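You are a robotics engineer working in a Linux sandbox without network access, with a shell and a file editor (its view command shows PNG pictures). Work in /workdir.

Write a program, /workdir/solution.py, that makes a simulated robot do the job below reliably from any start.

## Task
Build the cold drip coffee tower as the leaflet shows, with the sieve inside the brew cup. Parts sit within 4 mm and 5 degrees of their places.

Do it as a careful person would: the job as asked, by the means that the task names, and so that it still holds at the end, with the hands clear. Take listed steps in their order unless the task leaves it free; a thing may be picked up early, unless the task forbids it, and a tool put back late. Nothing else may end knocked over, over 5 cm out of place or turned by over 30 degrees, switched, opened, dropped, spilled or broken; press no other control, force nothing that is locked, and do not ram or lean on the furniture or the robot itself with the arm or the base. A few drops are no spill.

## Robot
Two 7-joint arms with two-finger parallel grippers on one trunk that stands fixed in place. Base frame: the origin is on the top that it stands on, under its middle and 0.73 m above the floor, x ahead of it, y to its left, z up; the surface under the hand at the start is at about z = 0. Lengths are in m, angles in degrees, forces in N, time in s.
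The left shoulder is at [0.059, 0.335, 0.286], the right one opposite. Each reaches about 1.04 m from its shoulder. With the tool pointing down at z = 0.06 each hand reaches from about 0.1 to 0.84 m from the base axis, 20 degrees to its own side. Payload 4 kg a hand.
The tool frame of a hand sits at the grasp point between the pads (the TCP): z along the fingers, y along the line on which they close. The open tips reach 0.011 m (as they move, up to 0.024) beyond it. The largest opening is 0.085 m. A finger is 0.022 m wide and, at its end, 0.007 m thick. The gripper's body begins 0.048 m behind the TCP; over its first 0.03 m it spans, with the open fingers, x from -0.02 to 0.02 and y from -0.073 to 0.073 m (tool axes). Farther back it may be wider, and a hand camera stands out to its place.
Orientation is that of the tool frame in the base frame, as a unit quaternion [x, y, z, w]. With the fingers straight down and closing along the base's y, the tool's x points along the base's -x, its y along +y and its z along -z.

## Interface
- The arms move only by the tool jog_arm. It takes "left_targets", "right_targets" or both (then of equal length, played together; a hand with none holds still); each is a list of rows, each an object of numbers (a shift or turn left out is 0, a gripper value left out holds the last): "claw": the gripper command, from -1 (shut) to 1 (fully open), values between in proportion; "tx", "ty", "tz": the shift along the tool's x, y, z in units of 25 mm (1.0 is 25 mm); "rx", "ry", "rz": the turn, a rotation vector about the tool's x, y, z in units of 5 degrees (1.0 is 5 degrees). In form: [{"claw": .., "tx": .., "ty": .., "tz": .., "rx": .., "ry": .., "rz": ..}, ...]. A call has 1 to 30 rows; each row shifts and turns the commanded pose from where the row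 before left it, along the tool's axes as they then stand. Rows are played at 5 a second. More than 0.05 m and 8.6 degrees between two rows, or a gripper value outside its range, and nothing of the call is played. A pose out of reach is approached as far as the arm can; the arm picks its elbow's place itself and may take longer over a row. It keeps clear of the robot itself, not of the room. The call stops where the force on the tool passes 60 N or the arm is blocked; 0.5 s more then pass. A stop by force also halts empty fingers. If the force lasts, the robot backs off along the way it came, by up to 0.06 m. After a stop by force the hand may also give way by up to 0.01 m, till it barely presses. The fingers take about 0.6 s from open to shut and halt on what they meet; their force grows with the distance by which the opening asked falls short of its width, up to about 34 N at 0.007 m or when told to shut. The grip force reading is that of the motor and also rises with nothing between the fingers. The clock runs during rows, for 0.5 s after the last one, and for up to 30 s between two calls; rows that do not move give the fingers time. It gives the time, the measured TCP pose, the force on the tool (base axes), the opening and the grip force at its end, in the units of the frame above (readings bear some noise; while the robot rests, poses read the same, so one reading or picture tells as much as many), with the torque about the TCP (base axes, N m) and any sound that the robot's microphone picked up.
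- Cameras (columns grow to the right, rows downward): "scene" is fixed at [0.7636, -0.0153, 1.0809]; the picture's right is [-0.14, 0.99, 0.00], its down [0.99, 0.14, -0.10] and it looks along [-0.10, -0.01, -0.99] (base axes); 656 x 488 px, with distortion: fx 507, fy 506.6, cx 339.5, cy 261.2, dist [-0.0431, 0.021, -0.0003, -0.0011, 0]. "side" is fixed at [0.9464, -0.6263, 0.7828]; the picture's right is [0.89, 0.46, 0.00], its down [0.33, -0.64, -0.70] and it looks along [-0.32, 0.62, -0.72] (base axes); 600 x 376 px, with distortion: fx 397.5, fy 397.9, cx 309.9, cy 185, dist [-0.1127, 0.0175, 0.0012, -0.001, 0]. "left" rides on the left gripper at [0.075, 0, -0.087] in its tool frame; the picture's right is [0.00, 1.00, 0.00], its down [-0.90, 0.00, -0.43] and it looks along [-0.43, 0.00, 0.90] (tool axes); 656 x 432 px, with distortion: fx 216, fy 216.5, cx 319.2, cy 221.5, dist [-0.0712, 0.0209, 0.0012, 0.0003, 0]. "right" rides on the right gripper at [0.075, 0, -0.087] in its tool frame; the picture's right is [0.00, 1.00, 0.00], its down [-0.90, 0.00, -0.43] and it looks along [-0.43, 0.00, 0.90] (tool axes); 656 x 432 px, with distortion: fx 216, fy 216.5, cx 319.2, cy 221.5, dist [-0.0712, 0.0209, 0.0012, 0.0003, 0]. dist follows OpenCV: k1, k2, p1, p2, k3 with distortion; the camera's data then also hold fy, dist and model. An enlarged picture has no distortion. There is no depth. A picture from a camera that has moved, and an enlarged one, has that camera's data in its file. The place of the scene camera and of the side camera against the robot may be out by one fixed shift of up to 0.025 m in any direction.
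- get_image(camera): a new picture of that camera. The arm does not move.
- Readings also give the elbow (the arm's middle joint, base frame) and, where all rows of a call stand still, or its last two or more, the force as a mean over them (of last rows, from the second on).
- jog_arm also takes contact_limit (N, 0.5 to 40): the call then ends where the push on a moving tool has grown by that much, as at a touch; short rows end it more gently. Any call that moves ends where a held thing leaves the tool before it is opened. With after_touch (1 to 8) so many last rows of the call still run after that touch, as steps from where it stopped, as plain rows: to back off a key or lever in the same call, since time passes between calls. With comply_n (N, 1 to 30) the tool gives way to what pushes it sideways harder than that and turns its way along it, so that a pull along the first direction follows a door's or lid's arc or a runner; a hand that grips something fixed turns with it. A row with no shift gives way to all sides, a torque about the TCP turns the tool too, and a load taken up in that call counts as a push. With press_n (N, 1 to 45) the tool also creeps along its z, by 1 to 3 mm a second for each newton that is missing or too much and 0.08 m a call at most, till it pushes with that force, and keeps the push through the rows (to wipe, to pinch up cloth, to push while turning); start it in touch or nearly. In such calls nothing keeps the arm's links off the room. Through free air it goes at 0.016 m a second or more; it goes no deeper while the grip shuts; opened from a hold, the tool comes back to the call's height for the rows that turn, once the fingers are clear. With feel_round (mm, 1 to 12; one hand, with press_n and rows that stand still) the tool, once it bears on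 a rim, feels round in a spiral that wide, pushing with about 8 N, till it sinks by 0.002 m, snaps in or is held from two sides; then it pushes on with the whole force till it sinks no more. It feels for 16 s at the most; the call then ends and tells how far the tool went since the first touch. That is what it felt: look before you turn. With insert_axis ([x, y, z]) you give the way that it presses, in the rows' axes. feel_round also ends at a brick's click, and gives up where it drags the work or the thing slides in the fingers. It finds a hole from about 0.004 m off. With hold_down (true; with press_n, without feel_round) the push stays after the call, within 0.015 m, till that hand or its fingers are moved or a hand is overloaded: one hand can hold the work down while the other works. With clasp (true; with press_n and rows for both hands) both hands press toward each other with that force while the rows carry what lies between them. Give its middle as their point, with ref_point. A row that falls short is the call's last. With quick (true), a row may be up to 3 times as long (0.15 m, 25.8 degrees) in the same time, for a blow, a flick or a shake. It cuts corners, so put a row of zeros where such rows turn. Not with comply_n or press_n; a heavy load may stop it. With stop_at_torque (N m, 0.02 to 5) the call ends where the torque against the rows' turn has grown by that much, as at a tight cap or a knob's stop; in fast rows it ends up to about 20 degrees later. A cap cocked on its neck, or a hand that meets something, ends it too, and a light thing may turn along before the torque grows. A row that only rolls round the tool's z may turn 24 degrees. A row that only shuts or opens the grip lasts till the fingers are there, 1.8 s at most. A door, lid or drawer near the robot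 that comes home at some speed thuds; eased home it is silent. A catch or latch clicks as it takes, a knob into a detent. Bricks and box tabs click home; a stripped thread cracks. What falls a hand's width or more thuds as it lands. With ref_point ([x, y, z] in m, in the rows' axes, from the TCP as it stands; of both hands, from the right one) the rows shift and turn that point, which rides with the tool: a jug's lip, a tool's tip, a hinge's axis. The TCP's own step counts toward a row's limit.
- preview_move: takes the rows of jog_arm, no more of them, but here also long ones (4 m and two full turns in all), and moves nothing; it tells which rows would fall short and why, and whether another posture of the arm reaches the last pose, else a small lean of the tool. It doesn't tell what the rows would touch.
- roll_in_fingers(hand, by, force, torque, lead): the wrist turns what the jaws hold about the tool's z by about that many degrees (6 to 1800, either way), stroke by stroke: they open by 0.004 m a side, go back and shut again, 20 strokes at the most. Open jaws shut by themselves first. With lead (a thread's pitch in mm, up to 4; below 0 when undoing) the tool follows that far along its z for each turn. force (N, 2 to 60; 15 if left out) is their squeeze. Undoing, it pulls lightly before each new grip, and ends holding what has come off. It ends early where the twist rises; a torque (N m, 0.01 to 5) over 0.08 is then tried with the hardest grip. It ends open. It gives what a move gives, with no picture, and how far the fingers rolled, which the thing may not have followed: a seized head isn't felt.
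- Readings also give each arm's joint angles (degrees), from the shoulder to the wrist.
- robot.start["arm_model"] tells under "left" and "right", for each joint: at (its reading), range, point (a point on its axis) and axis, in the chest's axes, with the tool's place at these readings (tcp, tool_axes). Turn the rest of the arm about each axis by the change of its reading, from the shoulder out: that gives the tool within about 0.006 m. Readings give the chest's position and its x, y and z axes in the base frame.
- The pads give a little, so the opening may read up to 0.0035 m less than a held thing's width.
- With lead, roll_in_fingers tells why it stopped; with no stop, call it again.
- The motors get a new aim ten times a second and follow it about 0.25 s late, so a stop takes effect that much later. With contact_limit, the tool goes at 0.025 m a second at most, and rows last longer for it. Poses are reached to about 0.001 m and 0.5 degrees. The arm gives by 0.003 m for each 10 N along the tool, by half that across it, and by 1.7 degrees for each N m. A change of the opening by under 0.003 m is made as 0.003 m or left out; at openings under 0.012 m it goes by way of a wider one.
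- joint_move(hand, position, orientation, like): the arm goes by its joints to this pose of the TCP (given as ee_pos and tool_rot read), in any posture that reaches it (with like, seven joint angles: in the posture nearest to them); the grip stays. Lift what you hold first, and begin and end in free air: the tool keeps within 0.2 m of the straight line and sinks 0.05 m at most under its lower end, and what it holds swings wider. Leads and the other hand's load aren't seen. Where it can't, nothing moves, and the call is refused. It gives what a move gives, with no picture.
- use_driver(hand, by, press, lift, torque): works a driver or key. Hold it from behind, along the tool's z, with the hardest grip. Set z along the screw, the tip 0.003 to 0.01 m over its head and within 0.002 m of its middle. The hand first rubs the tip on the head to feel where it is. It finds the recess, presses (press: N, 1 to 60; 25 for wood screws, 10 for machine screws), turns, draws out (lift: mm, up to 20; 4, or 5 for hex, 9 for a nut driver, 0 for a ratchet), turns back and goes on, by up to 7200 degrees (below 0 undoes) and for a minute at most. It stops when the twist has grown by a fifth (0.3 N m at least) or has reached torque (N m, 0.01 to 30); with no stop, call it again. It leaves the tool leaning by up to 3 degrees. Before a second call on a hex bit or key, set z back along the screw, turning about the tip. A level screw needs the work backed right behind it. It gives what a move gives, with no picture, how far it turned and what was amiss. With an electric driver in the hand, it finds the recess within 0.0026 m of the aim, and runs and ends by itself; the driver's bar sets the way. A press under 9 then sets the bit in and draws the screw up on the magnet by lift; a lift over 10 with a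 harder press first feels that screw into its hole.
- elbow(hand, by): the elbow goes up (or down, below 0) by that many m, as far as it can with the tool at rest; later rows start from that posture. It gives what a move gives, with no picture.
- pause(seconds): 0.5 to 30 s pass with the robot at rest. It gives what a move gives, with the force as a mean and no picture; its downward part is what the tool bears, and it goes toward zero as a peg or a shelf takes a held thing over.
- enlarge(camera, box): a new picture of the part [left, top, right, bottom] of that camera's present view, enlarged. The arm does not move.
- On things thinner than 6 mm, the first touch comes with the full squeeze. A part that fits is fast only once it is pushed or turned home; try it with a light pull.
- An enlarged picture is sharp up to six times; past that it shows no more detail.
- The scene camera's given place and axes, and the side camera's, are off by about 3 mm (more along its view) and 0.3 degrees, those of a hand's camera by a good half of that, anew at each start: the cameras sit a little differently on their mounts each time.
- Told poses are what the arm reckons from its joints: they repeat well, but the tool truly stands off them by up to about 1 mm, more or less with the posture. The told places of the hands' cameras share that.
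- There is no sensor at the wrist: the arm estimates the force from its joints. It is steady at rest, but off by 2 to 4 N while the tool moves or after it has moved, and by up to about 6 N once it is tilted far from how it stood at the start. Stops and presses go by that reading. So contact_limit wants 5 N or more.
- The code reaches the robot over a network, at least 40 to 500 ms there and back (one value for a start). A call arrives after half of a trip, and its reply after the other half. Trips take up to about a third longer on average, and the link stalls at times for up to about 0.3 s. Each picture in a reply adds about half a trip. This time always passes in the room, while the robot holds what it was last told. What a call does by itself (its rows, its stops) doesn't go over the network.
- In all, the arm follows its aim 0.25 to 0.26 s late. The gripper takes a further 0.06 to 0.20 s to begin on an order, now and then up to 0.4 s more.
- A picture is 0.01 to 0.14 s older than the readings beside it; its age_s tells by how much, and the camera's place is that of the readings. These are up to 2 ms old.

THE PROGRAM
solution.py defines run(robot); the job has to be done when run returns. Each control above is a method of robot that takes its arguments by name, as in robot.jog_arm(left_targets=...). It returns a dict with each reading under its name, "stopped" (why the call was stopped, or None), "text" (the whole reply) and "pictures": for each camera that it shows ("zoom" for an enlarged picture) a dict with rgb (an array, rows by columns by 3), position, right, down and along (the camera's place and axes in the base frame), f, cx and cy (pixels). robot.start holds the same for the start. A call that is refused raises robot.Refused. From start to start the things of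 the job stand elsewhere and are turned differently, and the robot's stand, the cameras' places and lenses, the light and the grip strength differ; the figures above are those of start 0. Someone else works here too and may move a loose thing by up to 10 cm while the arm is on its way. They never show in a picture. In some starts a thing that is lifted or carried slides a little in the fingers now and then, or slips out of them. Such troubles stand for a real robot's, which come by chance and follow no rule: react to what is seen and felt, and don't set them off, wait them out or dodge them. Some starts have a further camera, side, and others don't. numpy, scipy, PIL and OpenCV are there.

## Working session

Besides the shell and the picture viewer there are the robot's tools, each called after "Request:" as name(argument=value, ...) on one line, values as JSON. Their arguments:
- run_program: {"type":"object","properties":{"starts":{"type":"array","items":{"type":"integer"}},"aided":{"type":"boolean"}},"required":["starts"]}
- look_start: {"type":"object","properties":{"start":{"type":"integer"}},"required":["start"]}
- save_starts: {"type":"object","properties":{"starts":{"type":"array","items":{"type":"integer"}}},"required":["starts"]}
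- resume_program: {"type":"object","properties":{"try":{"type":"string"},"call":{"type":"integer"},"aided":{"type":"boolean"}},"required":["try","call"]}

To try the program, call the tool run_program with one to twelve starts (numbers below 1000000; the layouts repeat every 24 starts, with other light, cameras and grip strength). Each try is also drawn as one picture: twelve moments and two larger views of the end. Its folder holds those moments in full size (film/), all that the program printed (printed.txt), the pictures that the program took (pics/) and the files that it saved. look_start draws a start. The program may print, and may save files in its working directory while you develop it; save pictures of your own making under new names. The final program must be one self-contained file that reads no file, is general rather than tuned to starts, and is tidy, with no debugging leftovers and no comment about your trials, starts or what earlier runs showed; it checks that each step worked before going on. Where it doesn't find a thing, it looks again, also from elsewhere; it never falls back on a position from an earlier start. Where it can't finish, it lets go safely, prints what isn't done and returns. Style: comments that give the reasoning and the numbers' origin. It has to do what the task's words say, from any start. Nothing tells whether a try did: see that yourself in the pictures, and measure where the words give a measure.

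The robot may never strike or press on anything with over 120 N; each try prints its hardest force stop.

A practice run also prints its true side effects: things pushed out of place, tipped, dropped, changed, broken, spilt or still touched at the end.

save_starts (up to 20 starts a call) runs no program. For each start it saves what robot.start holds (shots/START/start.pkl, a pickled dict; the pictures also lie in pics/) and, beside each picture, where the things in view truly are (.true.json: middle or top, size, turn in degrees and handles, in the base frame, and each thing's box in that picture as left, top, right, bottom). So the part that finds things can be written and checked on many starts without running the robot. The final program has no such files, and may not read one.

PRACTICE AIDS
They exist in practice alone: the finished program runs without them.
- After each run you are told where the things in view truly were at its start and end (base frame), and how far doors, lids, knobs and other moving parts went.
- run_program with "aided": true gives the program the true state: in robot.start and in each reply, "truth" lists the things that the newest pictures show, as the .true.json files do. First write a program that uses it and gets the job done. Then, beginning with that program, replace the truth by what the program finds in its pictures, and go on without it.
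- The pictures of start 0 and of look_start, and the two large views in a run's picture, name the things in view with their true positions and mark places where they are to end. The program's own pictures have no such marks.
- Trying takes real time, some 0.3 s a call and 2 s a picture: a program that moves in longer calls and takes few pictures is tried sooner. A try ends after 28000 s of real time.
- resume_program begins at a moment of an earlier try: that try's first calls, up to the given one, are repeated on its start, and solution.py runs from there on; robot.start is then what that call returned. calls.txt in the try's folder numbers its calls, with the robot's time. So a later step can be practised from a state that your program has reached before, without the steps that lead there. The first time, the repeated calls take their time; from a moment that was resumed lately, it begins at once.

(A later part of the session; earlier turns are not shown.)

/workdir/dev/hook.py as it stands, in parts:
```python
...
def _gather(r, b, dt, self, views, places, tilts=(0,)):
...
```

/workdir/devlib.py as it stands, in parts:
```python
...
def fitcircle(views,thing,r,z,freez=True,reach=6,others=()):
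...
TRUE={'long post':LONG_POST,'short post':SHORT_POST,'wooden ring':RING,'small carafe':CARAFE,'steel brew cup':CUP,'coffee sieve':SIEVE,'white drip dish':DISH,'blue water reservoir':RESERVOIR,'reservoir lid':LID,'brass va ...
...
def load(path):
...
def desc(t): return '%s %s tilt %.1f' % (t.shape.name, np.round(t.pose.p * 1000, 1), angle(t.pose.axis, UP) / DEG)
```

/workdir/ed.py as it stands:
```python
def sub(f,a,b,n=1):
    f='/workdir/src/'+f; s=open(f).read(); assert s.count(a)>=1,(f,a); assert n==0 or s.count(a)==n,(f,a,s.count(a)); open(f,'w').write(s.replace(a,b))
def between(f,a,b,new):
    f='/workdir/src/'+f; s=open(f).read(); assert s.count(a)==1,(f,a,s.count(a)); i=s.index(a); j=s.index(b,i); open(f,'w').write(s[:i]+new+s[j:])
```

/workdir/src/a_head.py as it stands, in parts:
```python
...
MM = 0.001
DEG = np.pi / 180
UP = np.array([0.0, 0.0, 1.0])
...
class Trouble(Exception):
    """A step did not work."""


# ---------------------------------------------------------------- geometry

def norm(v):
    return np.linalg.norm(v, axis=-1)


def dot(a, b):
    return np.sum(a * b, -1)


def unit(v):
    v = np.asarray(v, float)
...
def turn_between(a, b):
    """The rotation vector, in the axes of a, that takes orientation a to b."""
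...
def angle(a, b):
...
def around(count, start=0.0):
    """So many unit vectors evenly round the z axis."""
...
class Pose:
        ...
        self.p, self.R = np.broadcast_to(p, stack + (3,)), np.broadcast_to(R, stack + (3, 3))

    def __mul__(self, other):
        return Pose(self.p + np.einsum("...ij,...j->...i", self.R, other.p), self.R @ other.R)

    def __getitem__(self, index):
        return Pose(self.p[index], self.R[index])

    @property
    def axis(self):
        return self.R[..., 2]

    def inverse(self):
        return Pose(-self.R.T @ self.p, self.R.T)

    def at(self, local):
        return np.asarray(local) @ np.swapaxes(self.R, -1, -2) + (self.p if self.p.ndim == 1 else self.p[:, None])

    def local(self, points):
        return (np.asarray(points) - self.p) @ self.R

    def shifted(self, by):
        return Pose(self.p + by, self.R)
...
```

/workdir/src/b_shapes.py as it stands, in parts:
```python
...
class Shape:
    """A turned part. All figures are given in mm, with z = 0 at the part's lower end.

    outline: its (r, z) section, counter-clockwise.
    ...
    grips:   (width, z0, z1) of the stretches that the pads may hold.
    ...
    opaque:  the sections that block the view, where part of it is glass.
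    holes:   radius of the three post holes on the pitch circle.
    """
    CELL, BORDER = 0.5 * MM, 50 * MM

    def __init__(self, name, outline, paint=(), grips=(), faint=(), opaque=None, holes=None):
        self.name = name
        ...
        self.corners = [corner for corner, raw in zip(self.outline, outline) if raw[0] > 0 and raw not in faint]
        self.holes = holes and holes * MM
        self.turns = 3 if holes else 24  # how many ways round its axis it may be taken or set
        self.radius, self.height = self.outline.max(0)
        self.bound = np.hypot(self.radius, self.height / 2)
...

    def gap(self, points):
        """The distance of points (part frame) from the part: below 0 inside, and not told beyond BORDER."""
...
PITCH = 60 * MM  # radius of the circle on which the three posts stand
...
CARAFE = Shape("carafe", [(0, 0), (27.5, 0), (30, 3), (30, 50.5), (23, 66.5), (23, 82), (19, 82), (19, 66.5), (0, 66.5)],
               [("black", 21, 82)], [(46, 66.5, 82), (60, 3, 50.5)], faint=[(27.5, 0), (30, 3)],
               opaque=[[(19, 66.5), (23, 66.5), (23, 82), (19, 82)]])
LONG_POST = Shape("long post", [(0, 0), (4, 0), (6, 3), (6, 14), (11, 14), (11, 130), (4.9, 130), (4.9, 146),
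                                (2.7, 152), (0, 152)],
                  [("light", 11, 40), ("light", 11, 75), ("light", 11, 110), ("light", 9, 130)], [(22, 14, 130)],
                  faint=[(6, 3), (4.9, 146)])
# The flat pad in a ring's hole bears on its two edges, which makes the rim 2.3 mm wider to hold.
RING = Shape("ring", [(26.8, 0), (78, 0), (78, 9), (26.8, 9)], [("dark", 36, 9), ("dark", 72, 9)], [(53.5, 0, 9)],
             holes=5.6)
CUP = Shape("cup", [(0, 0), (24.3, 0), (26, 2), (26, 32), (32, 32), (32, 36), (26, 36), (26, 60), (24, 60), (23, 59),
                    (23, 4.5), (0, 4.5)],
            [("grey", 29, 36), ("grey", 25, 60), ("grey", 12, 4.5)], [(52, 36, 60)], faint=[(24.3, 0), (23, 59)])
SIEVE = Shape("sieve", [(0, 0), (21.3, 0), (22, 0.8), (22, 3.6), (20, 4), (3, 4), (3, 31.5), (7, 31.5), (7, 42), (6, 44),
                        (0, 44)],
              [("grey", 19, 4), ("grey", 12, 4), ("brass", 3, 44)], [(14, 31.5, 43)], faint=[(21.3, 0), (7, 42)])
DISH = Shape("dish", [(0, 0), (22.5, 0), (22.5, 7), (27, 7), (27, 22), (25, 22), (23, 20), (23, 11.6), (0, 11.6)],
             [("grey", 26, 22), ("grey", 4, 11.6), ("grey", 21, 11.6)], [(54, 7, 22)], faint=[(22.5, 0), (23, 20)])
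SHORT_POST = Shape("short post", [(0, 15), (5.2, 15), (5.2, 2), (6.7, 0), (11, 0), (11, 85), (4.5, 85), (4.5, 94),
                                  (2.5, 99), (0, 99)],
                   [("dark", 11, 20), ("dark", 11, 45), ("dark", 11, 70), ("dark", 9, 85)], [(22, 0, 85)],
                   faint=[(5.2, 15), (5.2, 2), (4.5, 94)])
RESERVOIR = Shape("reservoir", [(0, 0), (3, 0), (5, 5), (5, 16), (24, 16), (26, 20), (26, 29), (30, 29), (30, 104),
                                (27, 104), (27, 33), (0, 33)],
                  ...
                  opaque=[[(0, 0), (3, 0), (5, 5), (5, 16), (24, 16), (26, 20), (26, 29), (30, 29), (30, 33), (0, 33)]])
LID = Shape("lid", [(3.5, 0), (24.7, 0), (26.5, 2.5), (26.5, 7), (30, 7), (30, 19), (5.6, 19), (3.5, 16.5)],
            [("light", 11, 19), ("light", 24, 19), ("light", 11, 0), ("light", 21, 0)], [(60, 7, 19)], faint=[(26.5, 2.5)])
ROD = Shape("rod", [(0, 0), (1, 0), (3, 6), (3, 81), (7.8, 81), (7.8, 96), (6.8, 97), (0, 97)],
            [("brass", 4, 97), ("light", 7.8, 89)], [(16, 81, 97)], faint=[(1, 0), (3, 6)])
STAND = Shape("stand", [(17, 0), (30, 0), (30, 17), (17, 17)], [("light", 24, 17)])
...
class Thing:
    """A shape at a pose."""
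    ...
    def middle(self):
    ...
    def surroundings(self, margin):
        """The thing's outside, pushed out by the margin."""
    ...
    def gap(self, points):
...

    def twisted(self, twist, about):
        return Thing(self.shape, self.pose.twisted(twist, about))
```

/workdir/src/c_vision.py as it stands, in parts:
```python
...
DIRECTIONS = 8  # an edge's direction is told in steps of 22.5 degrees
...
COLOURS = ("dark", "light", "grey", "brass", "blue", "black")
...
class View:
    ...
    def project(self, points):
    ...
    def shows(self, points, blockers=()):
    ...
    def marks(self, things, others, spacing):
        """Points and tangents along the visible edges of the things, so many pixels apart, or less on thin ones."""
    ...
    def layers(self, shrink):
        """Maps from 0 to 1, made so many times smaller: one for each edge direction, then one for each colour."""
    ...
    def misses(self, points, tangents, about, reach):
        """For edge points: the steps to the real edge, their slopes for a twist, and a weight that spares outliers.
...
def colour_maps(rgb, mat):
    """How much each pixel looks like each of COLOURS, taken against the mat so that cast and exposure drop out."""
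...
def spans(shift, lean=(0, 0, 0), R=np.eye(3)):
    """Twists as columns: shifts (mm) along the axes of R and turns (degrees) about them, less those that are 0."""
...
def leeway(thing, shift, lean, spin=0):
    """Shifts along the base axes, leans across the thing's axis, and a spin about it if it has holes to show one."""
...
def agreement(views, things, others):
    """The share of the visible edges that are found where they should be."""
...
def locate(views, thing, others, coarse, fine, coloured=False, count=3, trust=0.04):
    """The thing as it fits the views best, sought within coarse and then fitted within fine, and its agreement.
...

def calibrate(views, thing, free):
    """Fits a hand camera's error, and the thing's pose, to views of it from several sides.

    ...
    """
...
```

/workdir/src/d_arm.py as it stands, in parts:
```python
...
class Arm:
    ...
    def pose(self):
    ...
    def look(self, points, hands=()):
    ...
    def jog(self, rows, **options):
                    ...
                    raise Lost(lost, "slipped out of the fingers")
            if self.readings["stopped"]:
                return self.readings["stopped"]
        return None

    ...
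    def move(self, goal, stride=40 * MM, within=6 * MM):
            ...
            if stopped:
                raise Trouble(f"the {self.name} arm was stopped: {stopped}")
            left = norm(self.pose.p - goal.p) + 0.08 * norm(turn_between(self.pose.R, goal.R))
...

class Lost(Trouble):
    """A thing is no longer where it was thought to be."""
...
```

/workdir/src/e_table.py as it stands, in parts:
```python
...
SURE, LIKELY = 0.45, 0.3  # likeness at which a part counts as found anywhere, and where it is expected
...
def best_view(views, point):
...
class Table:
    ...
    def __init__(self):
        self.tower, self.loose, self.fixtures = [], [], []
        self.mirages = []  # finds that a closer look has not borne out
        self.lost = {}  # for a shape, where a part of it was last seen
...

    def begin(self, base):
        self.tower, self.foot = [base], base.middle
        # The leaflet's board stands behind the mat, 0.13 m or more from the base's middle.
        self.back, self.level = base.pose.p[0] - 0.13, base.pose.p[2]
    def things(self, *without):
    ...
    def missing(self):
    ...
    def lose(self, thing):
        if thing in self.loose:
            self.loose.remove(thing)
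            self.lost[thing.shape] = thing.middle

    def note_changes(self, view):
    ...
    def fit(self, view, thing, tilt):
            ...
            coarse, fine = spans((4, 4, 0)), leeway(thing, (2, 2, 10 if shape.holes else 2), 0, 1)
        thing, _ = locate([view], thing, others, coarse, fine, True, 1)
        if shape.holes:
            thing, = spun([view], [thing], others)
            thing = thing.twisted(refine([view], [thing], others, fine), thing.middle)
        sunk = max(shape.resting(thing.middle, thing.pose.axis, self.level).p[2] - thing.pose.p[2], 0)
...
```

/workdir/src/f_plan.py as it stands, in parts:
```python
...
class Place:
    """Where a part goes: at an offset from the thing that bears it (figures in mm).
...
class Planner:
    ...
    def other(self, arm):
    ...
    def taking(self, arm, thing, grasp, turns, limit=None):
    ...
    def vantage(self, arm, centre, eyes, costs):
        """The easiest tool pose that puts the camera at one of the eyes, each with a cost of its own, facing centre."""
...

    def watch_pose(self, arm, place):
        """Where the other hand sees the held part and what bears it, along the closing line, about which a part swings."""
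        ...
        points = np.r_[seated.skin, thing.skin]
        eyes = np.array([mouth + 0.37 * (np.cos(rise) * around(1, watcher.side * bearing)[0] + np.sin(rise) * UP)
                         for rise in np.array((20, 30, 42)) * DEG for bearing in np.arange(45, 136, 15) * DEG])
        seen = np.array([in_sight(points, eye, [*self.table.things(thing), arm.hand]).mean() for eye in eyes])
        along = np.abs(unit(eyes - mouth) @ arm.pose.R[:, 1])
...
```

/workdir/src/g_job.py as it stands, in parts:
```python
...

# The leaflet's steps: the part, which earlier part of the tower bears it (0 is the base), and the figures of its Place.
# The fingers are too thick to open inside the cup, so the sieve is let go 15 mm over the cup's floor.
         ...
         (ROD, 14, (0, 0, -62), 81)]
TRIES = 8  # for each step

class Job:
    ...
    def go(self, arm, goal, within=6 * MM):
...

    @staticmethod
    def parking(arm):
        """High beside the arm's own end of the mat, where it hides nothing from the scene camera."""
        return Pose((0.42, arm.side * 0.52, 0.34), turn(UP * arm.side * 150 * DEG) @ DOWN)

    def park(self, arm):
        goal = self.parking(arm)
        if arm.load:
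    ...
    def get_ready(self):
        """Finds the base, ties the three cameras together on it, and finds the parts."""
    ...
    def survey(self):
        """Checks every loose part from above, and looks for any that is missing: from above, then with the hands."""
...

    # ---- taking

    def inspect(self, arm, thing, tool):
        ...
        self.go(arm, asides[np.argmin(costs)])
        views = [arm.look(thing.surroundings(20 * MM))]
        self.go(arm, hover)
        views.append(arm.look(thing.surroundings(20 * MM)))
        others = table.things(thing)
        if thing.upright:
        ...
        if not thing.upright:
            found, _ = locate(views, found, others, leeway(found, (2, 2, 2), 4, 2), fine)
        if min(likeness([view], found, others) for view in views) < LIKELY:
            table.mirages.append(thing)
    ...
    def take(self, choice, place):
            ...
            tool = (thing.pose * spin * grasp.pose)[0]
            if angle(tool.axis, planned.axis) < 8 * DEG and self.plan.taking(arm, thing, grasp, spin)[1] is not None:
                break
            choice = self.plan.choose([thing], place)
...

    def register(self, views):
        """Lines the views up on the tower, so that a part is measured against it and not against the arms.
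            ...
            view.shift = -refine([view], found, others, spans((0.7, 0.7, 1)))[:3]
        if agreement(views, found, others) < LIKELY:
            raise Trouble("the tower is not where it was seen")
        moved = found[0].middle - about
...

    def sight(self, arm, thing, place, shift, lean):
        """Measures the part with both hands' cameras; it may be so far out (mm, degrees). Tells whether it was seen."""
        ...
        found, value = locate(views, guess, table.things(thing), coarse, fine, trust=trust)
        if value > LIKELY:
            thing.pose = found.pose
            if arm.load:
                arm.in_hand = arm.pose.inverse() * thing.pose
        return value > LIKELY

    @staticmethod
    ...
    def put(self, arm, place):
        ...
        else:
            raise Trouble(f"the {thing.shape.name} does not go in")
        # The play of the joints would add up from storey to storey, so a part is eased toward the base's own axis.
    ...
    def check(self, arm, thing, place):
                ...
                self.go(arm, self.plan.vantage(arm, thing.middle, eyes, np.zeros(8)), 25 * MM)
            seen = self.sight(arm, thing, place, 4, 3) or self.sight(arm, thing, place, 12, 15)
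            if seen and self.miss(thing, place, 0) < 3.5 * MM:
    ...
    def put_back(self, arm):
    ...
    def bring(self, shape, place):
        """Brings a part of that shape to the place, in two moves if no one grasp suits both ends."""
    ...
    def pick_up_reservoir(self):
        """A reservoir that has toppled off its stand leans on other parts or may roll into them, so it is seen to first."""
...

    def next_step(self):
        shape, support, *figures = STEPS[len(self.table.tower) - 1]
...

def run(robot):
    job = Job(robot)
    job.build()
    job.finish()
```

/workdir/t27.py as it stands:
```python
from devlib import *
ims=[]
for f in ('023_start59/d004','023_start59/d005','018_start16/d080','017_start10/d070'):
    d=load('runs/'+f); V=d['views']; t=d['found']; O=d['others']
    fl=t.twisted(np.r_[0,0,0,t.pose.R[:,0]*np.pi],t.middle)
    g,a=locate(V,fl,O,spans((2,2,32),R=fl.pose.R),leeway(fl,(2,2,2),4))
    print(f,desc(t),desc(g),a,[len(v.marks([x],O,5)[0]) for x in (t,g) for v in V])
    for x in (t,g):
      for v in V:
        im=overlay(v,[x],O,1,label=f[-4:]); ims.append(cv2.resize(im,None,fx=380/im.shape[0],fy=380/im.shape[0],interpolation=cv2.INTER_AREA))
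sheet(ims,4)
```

```bash
cd /workdir && cat > t28.py <<'E'
from devlib import *
import collections
S=collections.defaultdict(list); C=collections.defaultdict(list)
F=sorted(glob.glob('runs/023_*/d*_loc_reservoir.pkl')+glob.glob('runs/01[6-7]_*/d*_loc_reservoir.pkl'))
for f in F:
    d=load(f[:-4]); V=d['views']; t=d['found']; O=d['others']
    if '023_start59' in f or len(V)<2: continue
    kind=('lying' if not t.upright else 'inspect' if V[0].camera.name==V[1].camera.name else 'held')
    for r,z in ((3,0),(5,5),(5,16),(24,16),(26,20),(26,29),(30,29),(30,33),(27,33),(30,104),(27,104)):
        w=around(90); P=t.pose.at(UP*z*MM+r*MM*w)
        for v in V:
            ok=v.shows(P,[t,*O])
            if ok.sum()>10: S[kind,r,z].append(v.misses(P[ok],np.cross(t.pose.axis,w[ok]@t.pose.R.T),t.middle,2.5)[2].mean())
        x=fitcircle(V,t,r*MM,z*MM,True,6,O)
        if x and x[3]>40: C[kind,r,z].append(x[:2])
for k in sorted(S): print(k,len(S[k]),'%.2f'%np.median(S[k]),np.round(np.percentile(C[k],(25,50,75),axis=0).T,1).tolist() if C[k] else '')
E
time python t28.py
```

```text
('held', 3, 0) 40 0.77 [[2.4, 2.9, 3.1], [-0.2, -0.1, 0.1]]
('held', 5, 5) 40 0.35 [[4.1, 4.6, 4.9], [2.9, 3.6, 4.7]]
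('held', 24, 16) 43 0.16 [[21.8, 22.1, 22.3], [15.3, 15.4, 15.5]]
('held', 26, 20) 50 0.43 [[25.1, 25.4, 25.7], [18.2, 18.4, 18.8]]
('held', 27, 33) 152 0.59 [[26.9, 27.0, 27.0], [33.1, 33.2, 33.3]]
('held', 27, 104) 147 0.63 [[26.9, 26.9, 27.0], [103.4, 103.8, 104.0]]
('held', 30, 29) 144 0.83 [[30.0, 30.0, 30.1], [28.9, 29.0, 29.1]]
('held', 30, 33) 152 0.62 [[30.0, 30.1, 30.1], [32.8, 32.9, 33.0]]
('held', 30, 104) 149 0.82 [[30.0, 30.0, 30.0], [104.0, 104.1, 104.1]]
('inspect', 27, 33) 36 0.65 [[27.0, 27.0, 27.1], [33.2, 33.7, 33.8]]
('inspect', 27, 104) 36 0.79 [[26.9, 27.0, 27.0], [103.3, 103.4, 103.5]]
('inspect', 30, 29) 27 0.79 [[29.9, 30.0, 30.1], [29.4, 29.7, 32.7]]
('inspect', 30, 33) 36 0.71 [[30.0, 30.1, 30.1], [32.8, 33.0, 33.3]]
('inspect', 30, 104) 36 0.92 [[29.9, 30.0, 30.0], [104.3, 104.4, 104.5]]
('lying', 3, 0) 13 0.67 [[2.4, 2.5, 2.6], [-1.0, -0.5, -0.3]]
('lying', 5, 5) 10 0.33 [[5.0, 5.1, 5.7], [4.8, 5.0, 6.5]]
('lying', 24, 16) 16 0.16 [[22.8, 23.5, 24.3], [16.2, 16.8, 17.2]]
('lying', 26, 20) 16 0.35 [[25.0, 25.3, 25.5], [18.1, 18.3, 18.6]]
('lying', 27, 33) 20 0.35 [[27.1, 27.2, 27.4], [32.3, 32.5, 32.8]]
('lying', 27, 104) 20 0.62 [[26.9, 27.7, 28.0], [104.0, 104.0, 104.1]]
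('lying', 30, 29) 18 0.67 [[29.7, 29.8, 30.0], [28.5, 28.8, 29.1]]
('lying', 30, 33) 20 0.48 [[29.9, 30.1, 30.2], [32.5, 32.9, 33.0]]
('lying', 30, 104) 20 0.66 [[29.4, 29.7, 29.8], [103.9, 104.0, 104.0]]
real	0m36.055s
user	0m35.970s
sys	0m0.212s
```

```bash
cd /workdir && cat > e1.py <<'E'
from ed import *
between('b_shapes.py','RESERVOIR = Shape(','LID = Shape(','''SPOUT = [(0, 0), (3, 0), (5, 5), (5, 15.4), (22, 15.4), (26, 19.5), (26, 29), (30, 29), (30, 33)]
RESERVOIR = Shape("reservoir", SPOUT + [(30, 104), (27, 104), (27, 33), (0, 33)],
                  [("blue", 30, 40), ("blue", 30, 60), ("blue", 30, 80), ("blue", 14, 33)], [(60, 33, 104)],
                  faint=[(5, 5), (26, 19.5), (27, 33)], opaque=[SPOUT + [(0, 33)]])
''')
sub('b_shapes.py','''    def twisted(self, twist, about):
        return Thing(self.shape, self.pose.twisted(twist, about))
''','''    def twisted(self, twist, about):
        return Thing(self.shape, self.pose.twisted(twist, about))

    def reversed(self):
        """The thing end for end, with its longest wall where it is now."""
        a, b = max(self.shape.sides, key=lambda side: abs(side[1][1] - side[0][1]))
        return self.twisted(np.r_[0, 0, 0, self.pose.R[:, 0] * np.pi], self.pose.at(UP * (a[1] + b[1]) / 2))
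''')
sub('c_vision.py','''def calibrate(views, thing, free):''','''def right_way_round(views, thing, others, fine):
    """The lying thing, or the same end for end. Its body fits either way, so only edges clear of the other pose count."""
    def evidence(one, other):
        found = []
        for view in views:
            points, tangents = view.marks([one], others, 5)
            own = other.gap(points) > 1.5 * MM
            found += list(view.misses(points[own], tangents[own], one.middle, 2.5)[2])
        return sum(found) - LIKELY * len(found)

    turned, _ = locate(views, thing.reversed(), others, spans((2, 2, 8), R=thing.pose.R), fine, count=1)
    print("EV", len(views), round(evidence(thing, turned), 1), round(evidence(turned, thing), 1))
    return turned if evidence(turned, thing) > evidence(thing, turned) else thing


def calibrate(views, thing, free):''')
E
python e1.py; cat > t29.py <<'E'
from devlib import *
F=sorted(glob.glob('runs/023_*/d*_loc_*.pkl')+glob.glob('runs/01[5-9]_*/d*_loc_*.pkl'))
R=pickle.load(open('pics/t25.pkl','rb'))
for r in R:
    if r[0]=='flip' and r[3]>10:
        d=load(r[1][:-4]); V=d['views']; t=d['found']; O=d['others']
        print(r[1][5:24],t.shape.name,'agr %.2f'%agreement(V,[t],O),end=' ')
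        g=right_way_round(V,t,O,leeway(t,(2,2,2),4,2))
        if g is not t: print('      FLIPPED','%.2f'%agreement(V,[g],O))
E
python t29.py
```

```text
015_start4/d003_loc reservoir agr 0.66 EV 2 0.0 -22.5
015_start4/d004_loc reservoir agr 0.66 EV 2 0.0 -21.7
017_start0/d003_loc reservoir agr 0.49 EV 2 29.2 -26.9
017_start0/d004_loc reservoir agr 0.63 EV 2 57.4 -26.4
017_start0/d008_loc reservoir agr 0.58 EV 2 14.3 38.9
      FLIPPED 0.44
017_start0/d009_loc reservoir agr 0.58 EV 2 14.3 39.4
      FLIPPED 0.44
017_start10/d070_lo short post agr 0.73 EV 2 6.5 -5.0
017_start10/d071_lo short post agr 0.75 EV 2 10.0 -4.9
017_start11/d003_lo reservoir agr 0.55 EV 2 25.1 -23.5
017_start11/d004_lo reservoir agr 0.63 EV 2 24.8 -22.5
017_start11/d006_lo reservoir agr 0.38 EV 2 -7.2 -6.4
      FLIPPED 0.40
017_start11/d007_lo reservoir agr 0.69 EV 2 65.6 -27.1
017_start11/d008_lo reservoir agr 0.61 EV 2 60.5 -5.9
017_start11/d009_lo reservoir agr 0.66 EV 2 61.0 -7.0
018_start16/d079_lo short post agr 0.61 EV 2 -0.6 13.2
      FLIPPED 0.68
018_start16/d080_lo short post agr 0.61 EV 2 -1.3 13.6
      FLIPPED 0.69
018_start16/d081_lo short post agr 0.72 EV 2 -1.3 11.5
      FLIPPED 0.77
018_start16/d082_lo short post agr 0.72 EV 2 -1.3 11.6
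      FLIPPED 0.77
018_start16/d090_lo short post agr 0.81 EV 2 10.4 -3.8
018_start16/d091_lo short post agr 0.81 EV 2 10.4 -3.7
023_start59/d003_lo reservoir agr 0.42 EV 2 18.0 52.5
      FLIPPED 0.45
023_start59/d004_lo reservoir agr 0.56 EV 2 -9.6 20.2
      FLIPPED 0.64
023_start59/d005_lo reservoir agr 0.47 EV 2 -19.7 4.0
      FLIPPED 0.59
023_start59/d006_lo reservoir agr 0.47 EV 2 -19.4 4.1
      FLIPPED 0.58
```

```bash
cd /workdir && sed -i "s#for f in ('023_start59/d004'.*#for f in ('017_start0/d008','017_start11/d006','015_start4/d004','023_start59/d003'):#; s#fl=t.twisted.*#fl=t.reversed()#; s#spans((2,2,32)#spans((2,2,8)#" t27.py && python t27.py
```

```text
017_start0/d008 reservoir [540.6 143.1  26.7] tilt 73.5 reservoir [601.9  28.3  64.5] tilt 105.9 0.4385231482384995 [363, 300, 423, 228]
017_start11/d006 reservoir [733.1 -16.2  39.6] tilt 93.9 reservoir [600.2 -16.9  31.8] tilt 85.7 0.39857295517769953 [446, 469, 507, 434]
015_start4/d004 reservoir [491.8 210.8  19.4] tilt 57.9 reservoir [516.9 100.7  90.3] tilt 122.1 0.46875379689873636 [347, 294, 392, 240]
023_start59/d003 reservoir [651.5 143.4  31. ] tilt 85.4 reservoir [530.7 206.9  41.3] tilt 94.0 0.45300909295465475 [414, 421, 491, 546]
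```

View /workdir/pics/m.png

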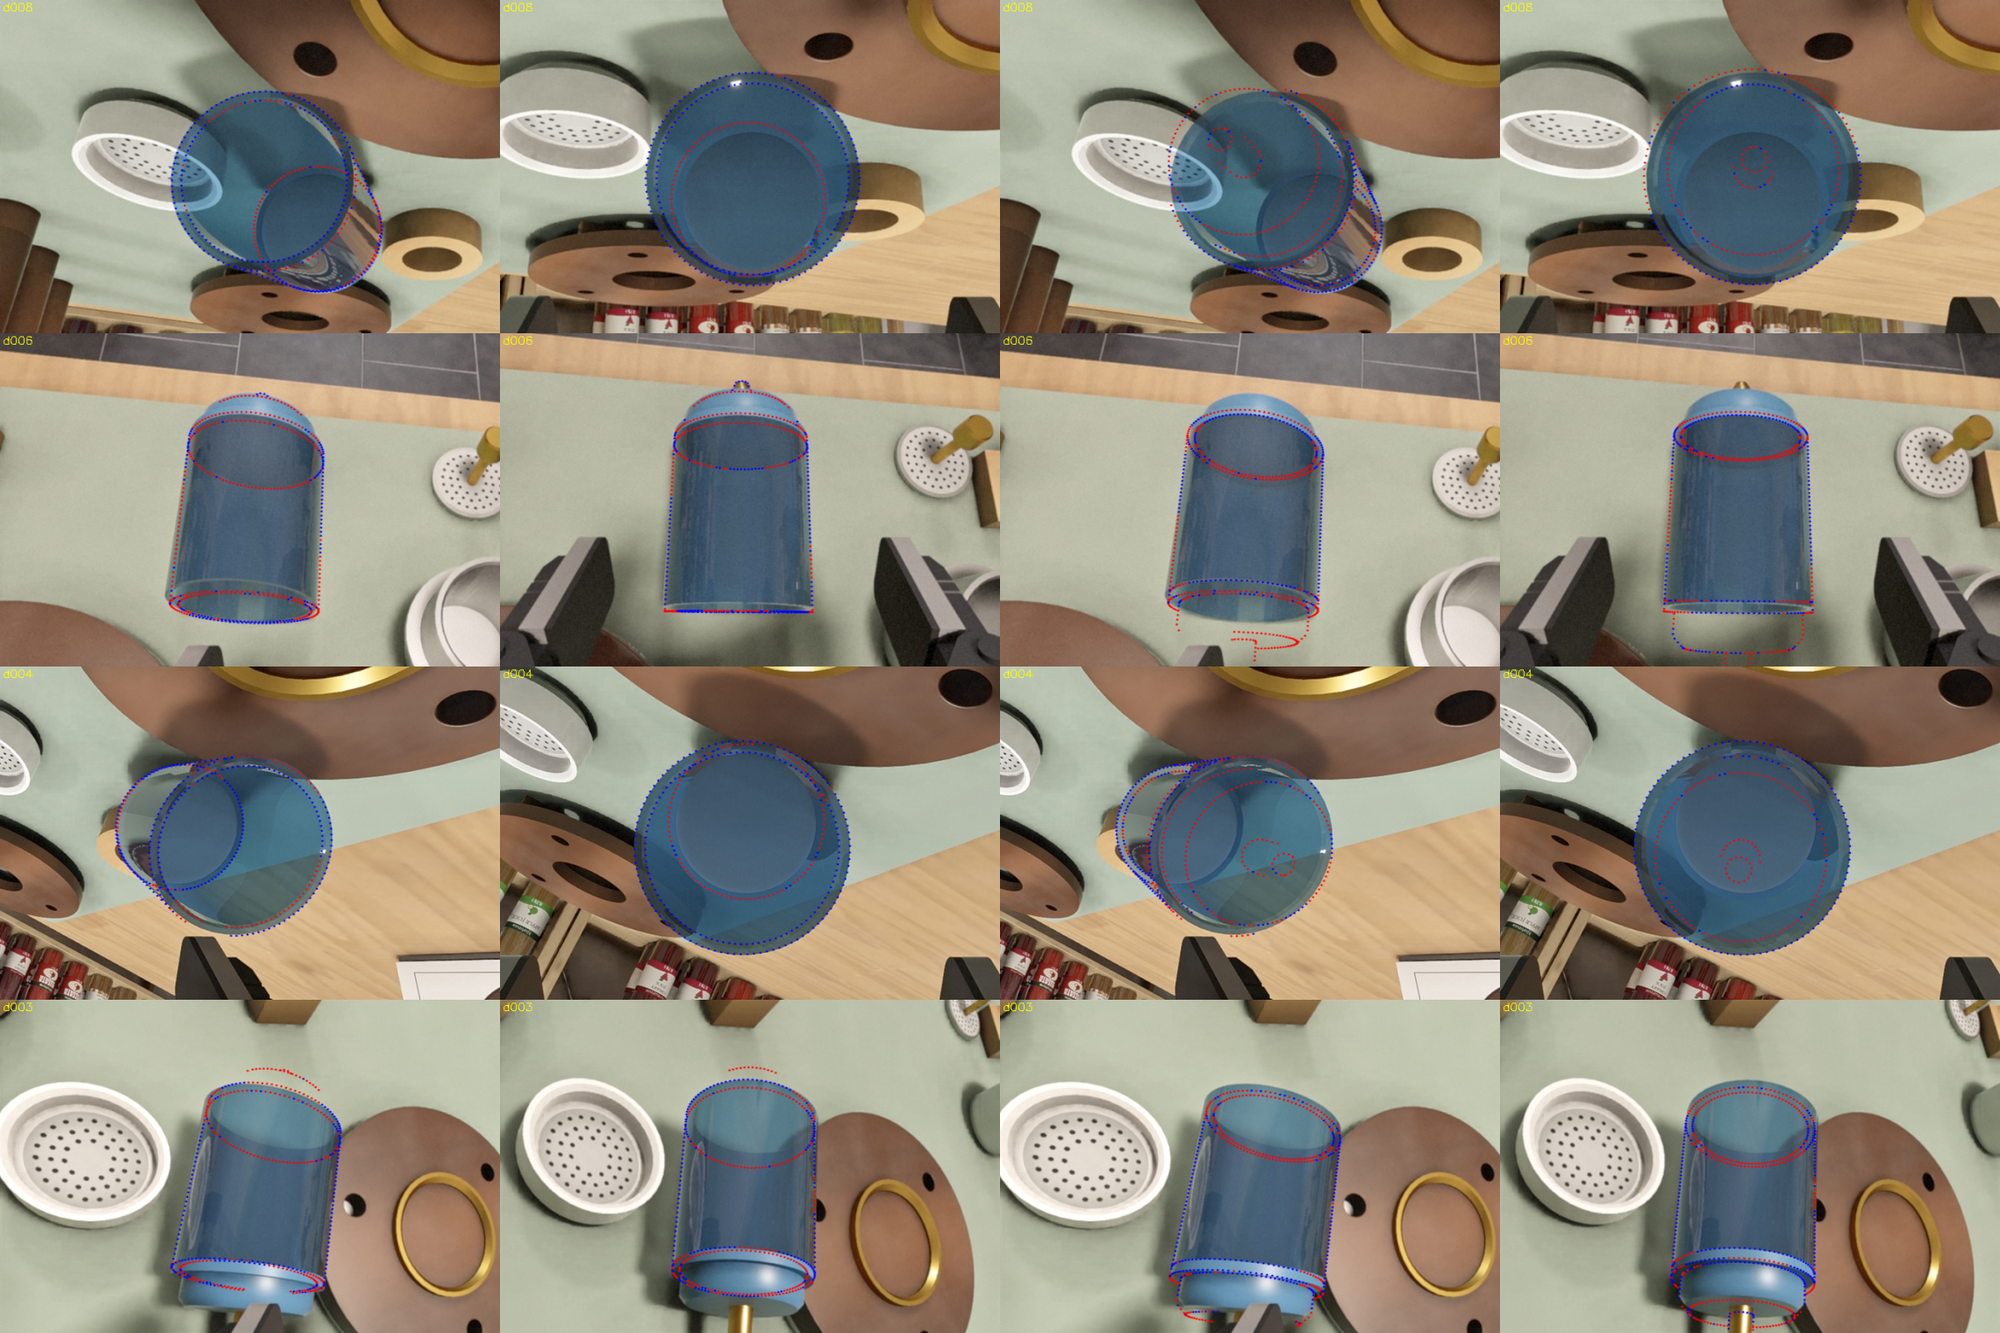

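```bash
cd /workdir && cat > e1.py <<'E'
from ed import *
between('c_vision.py','def right_way_round(','def calibrate(','''def right_way_round(views, thing, others):
    """The lying thing, or the same end for end: its long body fits either way, so its brass tip has to tell."""
    def evidence(one):
        r, z = one.shape.tip
        spots = one.pose.at(np.concatenate([r * around(12) + UP * (z + along * MM) for along in (-2, 0, 2)]))
        total = 0
        for view in views:
            column, row = view.project(spots[view.shows(spots, [one, *others])]).round().astype(int).T
            total += np.sum(colour_maps(view.rgb, view.camera.mat)[COLOURS.index("light")][row, column] - 0.4)
        return total

    print("EV", len(views), round(evidence(thing), 1), round(evidence(thing.reversed()), 1))
    return max(thing, thing.reversed(), key=evidence) if thing.shape.tip else thing


''')
sub('b_shapes.py','''    holes:   radius of the three post holes on the pitch circle.
''','''    holes:   radius of the three post holes on the pitch circle.
    tip:     (r, z) of the brass that only one end of a long part has.
''')
sub('b_shapes.py','opaque=None, holes=None):','opaque=None, holes=None, tip=None):')
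sub('b_shapes.py','''        self.holes = holes and holes * MM
''','''        self.holes = holes and holes * MM
        self.tip = tip and (tip[0] * MM, tip[1] * MM)
''')
sub('b_shapes.py','faint=[(6, 3), (4.9, 146)])','faint=[(6, 3), (4.9, 146)], tip=(4.9, 148))')
sub('b_shapes.py','faint=[(21.3, 0), (7, 42)])','faint=[(21.3, 0), (7, 42)],\n              tip=(7, 39))')
sub('b_shapes.py','faint=[(5.2, 15), (5.2, 2), (4.5, 94)])','faint=[(5.2, 15), (5.2, 2), (4.5, 94)], tip=(4.5, 92))')
sub('b_shapes.py','opaque=[SPOUT + [(0, 33)]])','opaque=[SPOUT + [(0, 33)]], tip=(5, 8))')
sub('b_shapes.py','faint=[(1, 0), (3, 6)])','faint=[(1, 0), (3, 6)], tip=(7.8, 90))')
sub('b_shapes.py','''a, b = max(self.shape.sides, key=lambda side: abs(side[1][1] - side[0][1]))''','''a, b = max(self.shape.sides, key=lambda side: side[1][1] - side[0][1])''')
E
python e1.py; sed -i 's/right_way_round(V,t,O,leeway(t,(2,2,2),4,2))/right_way_round(V,t,O)/' t29.py; python t29.py
cat > t30.py <<'E'
# tip test in the scene views of gather dumps
from devlib import *
for f in sorted(glob.glob('runs/023_*/d*_gather.pkl')+glob.glob('runs/01[5-9]_*/d*_gather.pkl')):
    raw=pickle.load(open(f,'rb'))
    if len(raw['tilts'])==1: continue
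    d=load(f[:-4])
    for t in d['loose'][len(d['before']):]:
        if t.upright or not t.shape.tip: continue
        v=best_view(d['views'],t.middle); O=[x for x in d['loose']+d['tower'] if x is not t]
        tr=d['truth']; tr=tr['things'] if isinstance(tr,dict) else tr or []
        tr=[x for x in tr if TRUE.get(x['name']) is t.shape]; tr=min(tr,key=lambda x:norm(np.array(x['centre'])-t.middle)) if tr else None
        print(f[5:24],desc(t),'err %.0f rev %.0f'%tuple(norm(np.array(tr['centre'])[:2]-x.middle[:2])*1000 for x in(t,t.reversed())) if tr else '',end=' '); right_way_round([v],t,O)
E
python t30.py
```

```text
015_start4/d003_loc reservoir agr 0.66 EV 2 0.0 -13.2
015_start4/d004_loc reservoir agr 0.66 EV 2 0.0 -13.2
017_start0/d003_loc reservoir agr 0.49 EV 2 8.6 -6.0
017_start0/d004_loc reservoir agr 0.63 EV 2 11.4 -6.8
017_start0/d008_loc reservoir agr 0.58 EV 2 0.0 -13.2
017_start0/d009_loc reservoir agr 0.58 EV 2 0.0 -13.2
017_start10/d070_lo short post agr 0.73 EV 2 23.4 -15.6
017_start10/d071_lo short post agr 0.75 EV 2 23.4 -15.6
017_start11/d003_lo reservoir agr 0.55 EV 2 0.4 -6.4
017_start11/d004_lo reservoir agr 0.63 EV 2 0.0 -7.2
017_start11/d006_lo reservoir agr 0.38 EV 2 -0.8 -1.6
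017_start11/d007_lo reservoir agr 0.69 EV 2 0.0 -2.8
017_start11/d008_lo reservoir agr 0.61 EV 2 5.5 0.0
017_start11/d009_lo reservoir agr 0.66 EV 2 3.8 0.0
018_start16/d079_lo short post agr 0.61 EV 2 8.8 21.6
      FLIPPED 0.68
018_start16/d080_lo short post agr 0.61 EV 2 8.8 21.6
      FLIPPED 0.68
018_start16/d081_lo short post agr 0.72 EV 2 9.8 20.6
      FLIPPED 0.75
018_start16/d082_lo short post agr 0.72 EV 2 9.8 20.6
      FLIPPED 0.75
018_start16/d090_lo short post agr 0.81 EV 2 21.4 -15.6
018_start16/d091_lo short post agr 0.81 EV 2 21.4 -15.6
023_start59/d003_lo reservoir agr 0.42 EV 2 0.0 3.8
      FLIPPED 0.42
023_start59/d004_lo reservoir agr 0.56 EV 2 0.0 0.0
023_start59/d005_lo reservoir agr 0.47 EV 2 -8.0 4.3
      FLIPPED 0.39
023_start59/d006_lo reservoir agr 0.47 EV 2 -8.0 4.3
      FLIPPED 0.39
015_start4/d002_gat reservoir [492.2 210.3  18.4] tilt 58.4 err 0 rev 28 EV 1 0.0 -7.2
016_start11/d002_ga reservoir [532.8 204.3  44.8] tilt 91.7 err 2 rev 35 EV 1 11.9 -8.4
017_start0/d002_gat reservoir [526.9 119.   33.5] tilt 81.8 err 1 rev 33 EV 1 -0.3 -7.2
017_start0/d007_gat reservoir [540.  141.5  27.9] tilt 74.4 err 1 rev 33 EV 1 -1.2 -6.9
017_start10/d069_ga short post [661.  275.   29.9] tilt 95.1 err 2 rev 15 EV 1 9.2 -7.2
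017_start11/d002_ga reservoir [532.7 204.3  44.2] tilt 91.7 err 2 rev 35 EV 1 11.9 -8.4
018_start16/d070_ga short post [601.  203.8   9.4] tilt 94.3 err 13 rev 2 EV 1 7.2 10.3
018_start16/d073_ga short post [684.  222.9   1.6] tilt 86.6 err 2 rev 13 EV 1 10.6 7.7
018_start16/d076_ga short post [588.9 202.6   0. ] tilt 82.2 err 1 rev 14 EV 1 -7.2 -7.2
018_start16/d078_ga short post [605.2 203.9  14.8] tilt 73.6 err 15 rev 2 EV 1 3.0 10.2
018_start16/d086_ga short post [603.2 252.3  10. ] tilt 88.5 err 15 rev 1 EV 1 -7.2 10.4
018_start16/d089_ga short post [687.5 272.6  13.8] tilt 85.2 err 3 rev 17 EV 1 10.8 -7.2
023_start59/d002_ga reservoir [652.4 144.4  34.9] tilt 83.1 err 32 rev 1 EV 1 -7.2 8.2
```

```bash
cd /workdir && cat > e1.py <<'E'
from ed import *
sub('c_vision.py','''    print("EV", len(views), round(evidence(thing), 1), round(evidence(thing.reversed()), 1))
''','')
sub('c_vision.py','''            column, row = view.project(spots[view.shows(spots, [one, *others])]).round().astype(int).T
            total += np.sum(colour_maps(view.rgb, view.camera.mat)[COLOURS.index("light")][row, column] - 0.4)
''','''            column, row = view.project(spots[view.shows(spots, [one, *others])]).round().astype(int).T + 1
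            # Gleams leave about 0.7 of a real tip yellow, and a hidden one counts neither way.
            total += np.sum(view.layers(1.0)[DIRECTIONS + COLOURS.index("light"), row, column] - 0.4)
''')
sub('e_table.py','''        thing, _ = locate([view], thing, others, coarse, fine, True, 1)
        if shape.holes:''','''        thing, _ = locate([view], thing, others, coarse, fine, True, 1)
        if tilt % 180 and (turned := right_way_round([view], thing, others)) is not thing:
            thing, _ = locate([view], turned, others, coarse, fine, True, 1)
        if shape.holes:''')
sub('g_job.py','''        views = [arm.look(thing.surroundings(20 * MM))]
        self.go(arm, hover)
        views.append(arm.look(thing.surroundings(20 * MM)))
''','''        frame = thing.surroundings(20 * MM if thing.upright else 40 * MM)  # a lying part may be the other way round
        views = [arm.look(frame)]
        self.go(arm, hover)
        views.append(arm.look(frame))
''')
sub('g_job.py','''            found, _ = locate(views, found, others, leeway(found, (2, 2, 2), 4, 2), fine)
''','''            found, _ = locate(views, right_way_round(views, found, others), others, leeway(found, (4, 4, 4), 6, 2), fine)
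''')
sub('g_job.py','''            if angle(tool.axis, planned.axis) < 8 * DEG and self.plan.taking(arm, thing, grasp, spin)[1] is not None:
''','''            if norm(turn_between(tool.R, planned.R)) < 10 * DEG and self.plan.taking(arm, thing, grasp, spin)[1] is not None:
''')
# tower as seats
sub('e_table.py','''        self.tower, self.loose, self.fixtures = [], [], []
''','''        self.seated = {}  # for each step that is done, its part; 0 is the base
        self.loose, self.fixtures = [], []
''')
sub('e_table.py','''    def begin(self, base):
        self.tower, self.foot = [base], base.middle
''','''    @property
    def tower(self):
        return list(self.seated.values())

    def begin(self, base):
        self.seated, self.foot = {0: base}, base.middle
''')
sub('e_table.py','''        if thing in self.loose:
            self.loose.remove(thing)
            self.lost[thing.shape] = thing.middle
''','''        self.seated = {step: part for step, part in self.seated.items() if part is not thing}
        self.loose = [part for part in self.loose if part is not thing]
        self.lost[thing.shape] = thing.middle
''')
sub('a_head.py','''    """A step did not work."""
''','''    """A step did not work."""


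class Upset(Trouble):
    """Something has happened that may have harmed the tower."""


class Lost(Trouble):
    """A thing is no longer where it was thought to be."""

    def __init__(self, thing, why):
        super().__init__(f"the {thing.shape.name} {why}")
        self.thing = thing
''')
s=open('src/d_arm.py').read(); open('src/d_arm.py','w').write(s[:s.index('class Lost(')])
sub('d_arm.py','''            if self.readings["stopped"]:
                return''','''            if "thud" in self.readings["text"]:
                raise Upset("something was heard to fall")
            if self.readings["stopped"]:
                return''')
sub('d_arm.py','raise Trouble(f"the {self.name} arm was stopped','raise Upset(f"the {self.name} arm was stopped')
sub('g_job.py','raise Trouble("the tower is not where it was seen")','raise Upset("the tower is not where it was seen")')
sub('g_job.py','raise Trouble(f"the {thing.shape.name} does not go in")','raise Upset(f"the {thing.shape.name} does not go in")')
sub('g_job.py','def sight(self, arm, thing, place, shift, lean):','def sight(self, arm, thing, place, shift, lean, least=LIKELY):')
sub('g_job.py','''        if value > LIKELY:
            thing.pose = found.pose
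            if arm.load:
                arm.in_hand = arm.pose.inverse() * thing.pose
        return value > LIKELY
''','''        if value > least:
            thing.pose = found.pose
            if arm.load:
                arm.in_hand = arm.pose.inverse() * thing.pose
        return value > least
''')
sub('g_job.py','seen = self.sight(arm, thing, place, 4, 3) or self.sight(arm, thing, place, 12, 15)','seen = self.sight(arm, thing, place, 4, 3, SURE) or self.sight(arm, thing, place, 12, 15, SURE)')
sub('f_plan.py','''        eyes = np.array([mouth + 0.37 * (np.cos(rise) * around(1, watcher.side * bearing)[0] + np.sin(rise) * UP)
                         for rise in np.array((20, 30, 42)) * DEG for bearing in np.arange(45, 136, 15) * DEG])
''','''        eyes = self.side_eyes(watcher, mouth)
''')
sub('f_plan.py','''    def watch_pose(''','''    @staticmethod
    def side_eyes(arm, centre):
        """Places on the arm's own side from which to look across at the centre, with the fingers well away from it."""
        return np.array([centre + 0.37 * (np.cos(rise) * around(1, arm.side * bearing)[0] + np.sin(rise) * UP)
                         for rise in np.array((20, 30, 42)) * DEG for bearing in np.arange(45, 136, 15) * DEG])

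    def watch_pose(''')
sub('g_job.py','''    # ---- taking
''','''    def audit(self):
        """Looks at the whole tower from either side, and strikes off the parts that are no longer in it."""
        table, views = self.table, []
        skin = np.concatenate([thing.skin for thing in table.tower])
        centre = (skin.min(0) + skin.max(0)) / 2
        for arm in self.arms:
            if not arm.load:
                self.park(self.plan.other(arm))
                eyes = self.plan.side_eyes(arm, centre + UP * 50 * MM)
                self.go(arm, self.plan.vantage(arm, centre, eyes, 8 * eyes[:, 2]), 25 * MM)
                views.append(arm.look(skin))
        self.register(views, 0)
        for thing in table.tower[:0:-1]:
            others = table.things(thing)
            if sum(len(view.marks([thing], others, 5)[0]) for view in views) >= 40:  # the sieve, for one, is hidden
                if locate(views, thing, others, spans((2, 2, 0)), leeway(thing, (1, 1, 1), 1), count=1)[1] < SURE:
                    table.lose(thing)

    # ---- taking
''')
sub('g_job.py','''    def register(self, views):''','''    def register(self, views, least=LIKELY):''')
sub('g_job.py','''        if agreement(views, found, others) < LIKELY:
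            raise Upset''','''        if agreement(views, found, others) < least:
            raise Upset''')
between('g_job.py','    def next_step(self):','def run(robot):','''    def steps_left(self):
        return [step for step in STEPS if step not in self.table.seated]

    def next_step(self):
        step = self.steps_left()[0]
        shape, support, *figures = STEPS[step]
        if step == 1 and self.failures < TRIES - 3:
            self.pick_up_reservoir()
        thing = self.bring(shape, Place(self.table.seated[support], *figures))
        self.table.loose.remove(thing)
        self.table.seated[step] = thing

    def build(self):
        """Goes through the steps; after any trouble it takes stock and goes on from what it finds."""
        stale = upset = False
        for _ in range(len(STEPS) * TRIES):
            try:
                if not self.table.tower:
                    self.get_ready()
                    stale = bool(self.table.missing())
                elif upset or not self.steps_left():
                    self.audit()
                if not self.steps_left():
                    return
                if stale:
                    self.survey()
                self.next_step()
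                stale, upset, self.failures = False, False, 0
            except self.setbacks as trouble:
                print(f"Trouble: {trouble}.")
                if isinstance(trouble, Lost):
                    self.table.lose(trouble.thing)
                stale, upset, self.failures = True, isinstance(trouble, Upset), self.failures + 1
                if self.failures == TRIES:
                    return
            self.plan.whim = 0.7 * max(0, self.failures - 1)

    def finish(self):
        """Lets go of what is still held, takes the hands clear and tells what is not done."""
        for arm in self.arms:
            try:
                if arm.load:
                    self.put_back(arm)
                if self.table.tower:
                    self.park(arm)
            except self.setbacks as trouble:
                print(f"Trouble: {trouble}.")
        undone = [STEPS[step][0].name for step in self.steps_left()]
        print("Not in place: " + ", ".join(undone) + "." if undone else "The tower is built.")


''')
between('g_job.py',"# The leaflet's steps:",'TRIES = 8','''# The leaflet's steps: the part, the step whose part bears it (0 is the base), and the figures of its Place.
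# The fingers are too thick to open inside the cup, so the sieve is let go 15 mm over the cup's floor.
STEPS = {1: (CARAFE, 0, (0, 0, 20), 5),
         **{2 + post: (LONG_POST, 0, PITCH / MM * way + (0, 0, 6), 14) for post, way in enumerate(around(3))},
         5: (RING, 0, (0, 0, 136), 22),
         6: (CUP, 5, (0, 0, -23), 32),
         7: (SIEVE, 6, (0, 0, 4.5), 55.5, 15),
         8: (DISH, 6, (0, 0, 53), 7),
         **{9 + post: (SHORT_POST, 2 + post, (0, 0, 139), 13) for post in range(3)},
         12: (RING, 0, (0, 0, 230), 14),
         13: (RESERVOIR, 12, (0, 0, -20), 29),
         14: (LID, 13, (0, 0, 97), 7),
         15: (ROD, 14, (0, 0, -62), 81)}
''')
sub('g_job.py','''    job.build()
    job.finish()''','''    try:
        job.build()
    finally:
        job.finish()''')
E
python e1.py; ./mk.sh; grep -n "tower *=\|tower\.append\|\.tower +=" src/*.py; cat bench.py | head -50; ls start0/pics; ls pics | head -40
```

```text
# perturb the start of each in-hand locate and see whether the same answer comes back
from devlib import *
rng=np.random.default_rng(0)
run=sys.argv[1]; ns=[int(x) for x in sys.argv[2:]]
tot=0;ok=0;T=0
for n in ns:
    d=load(f'runs/{run}/d{n:03d}'); views,others=d['views'],d['others']
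    R=views[0].hands[0].pose.R; g=d['thing']
    ring=5 if g.shape.holes else 0
    coarse=spans((14,3,22),(ring,14,ring),R); fine=leeway(g,(1.5,1.5,1.5),2,2)
    cands=[]
    for s in (g,d['found']):
        for c in (spans((2,2,2),(2,2,2 if ring else 0)),coarse):
            f,v=locate(views,s,others,c,fine); f,v=locate(views,f,others,spans((1.5,1.5,1.5),(2,2,2 if ring else 0)),fine); cands.append((v,f))
    v,ref=max(cands,key=lambda c:c[0])
    res=[]
    for k in range(8):
        tw=coarse@rng.uniform(-0.9,0.9,coarse.shape[1]); t=time.time()
        f,vv=locate(views,ref.twisted(tw,ref.middle),others,coarse,fine); T+=time.time()-t
        e=max(norm(f.pose.p-ref.pose.p),norm(f.pose.at(UP*f.shape.height)-ref.pose.at(UP*f.shape.height)),angle(f.pose.axis,ref.pose.axis)*f.shape.radius)*1000
        res.append('%.1f/%.2f'%(e,vv)); tot+=1; ok+=e<0.7
    print(n,g.shape.name,'ref %.2f'%v,(ref.middle-g.middle)*1000,'tilt %.1f'%(angle(ref.pose.axis,UP)/DEG),' '.join(res))
print(ok,tot,'%.2fs each'%(T/tot))
000_left.json
000_left.png
000_right.json
000_right.png
000_scene.json
000_scene.png
000_side.json
000_side.png
ch_017_start0.png
ch_017_start10.png
m.png
m2.png
scenes0.png
scenes1.png
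scenes2.png
scenes3.png
t25.pkl
```

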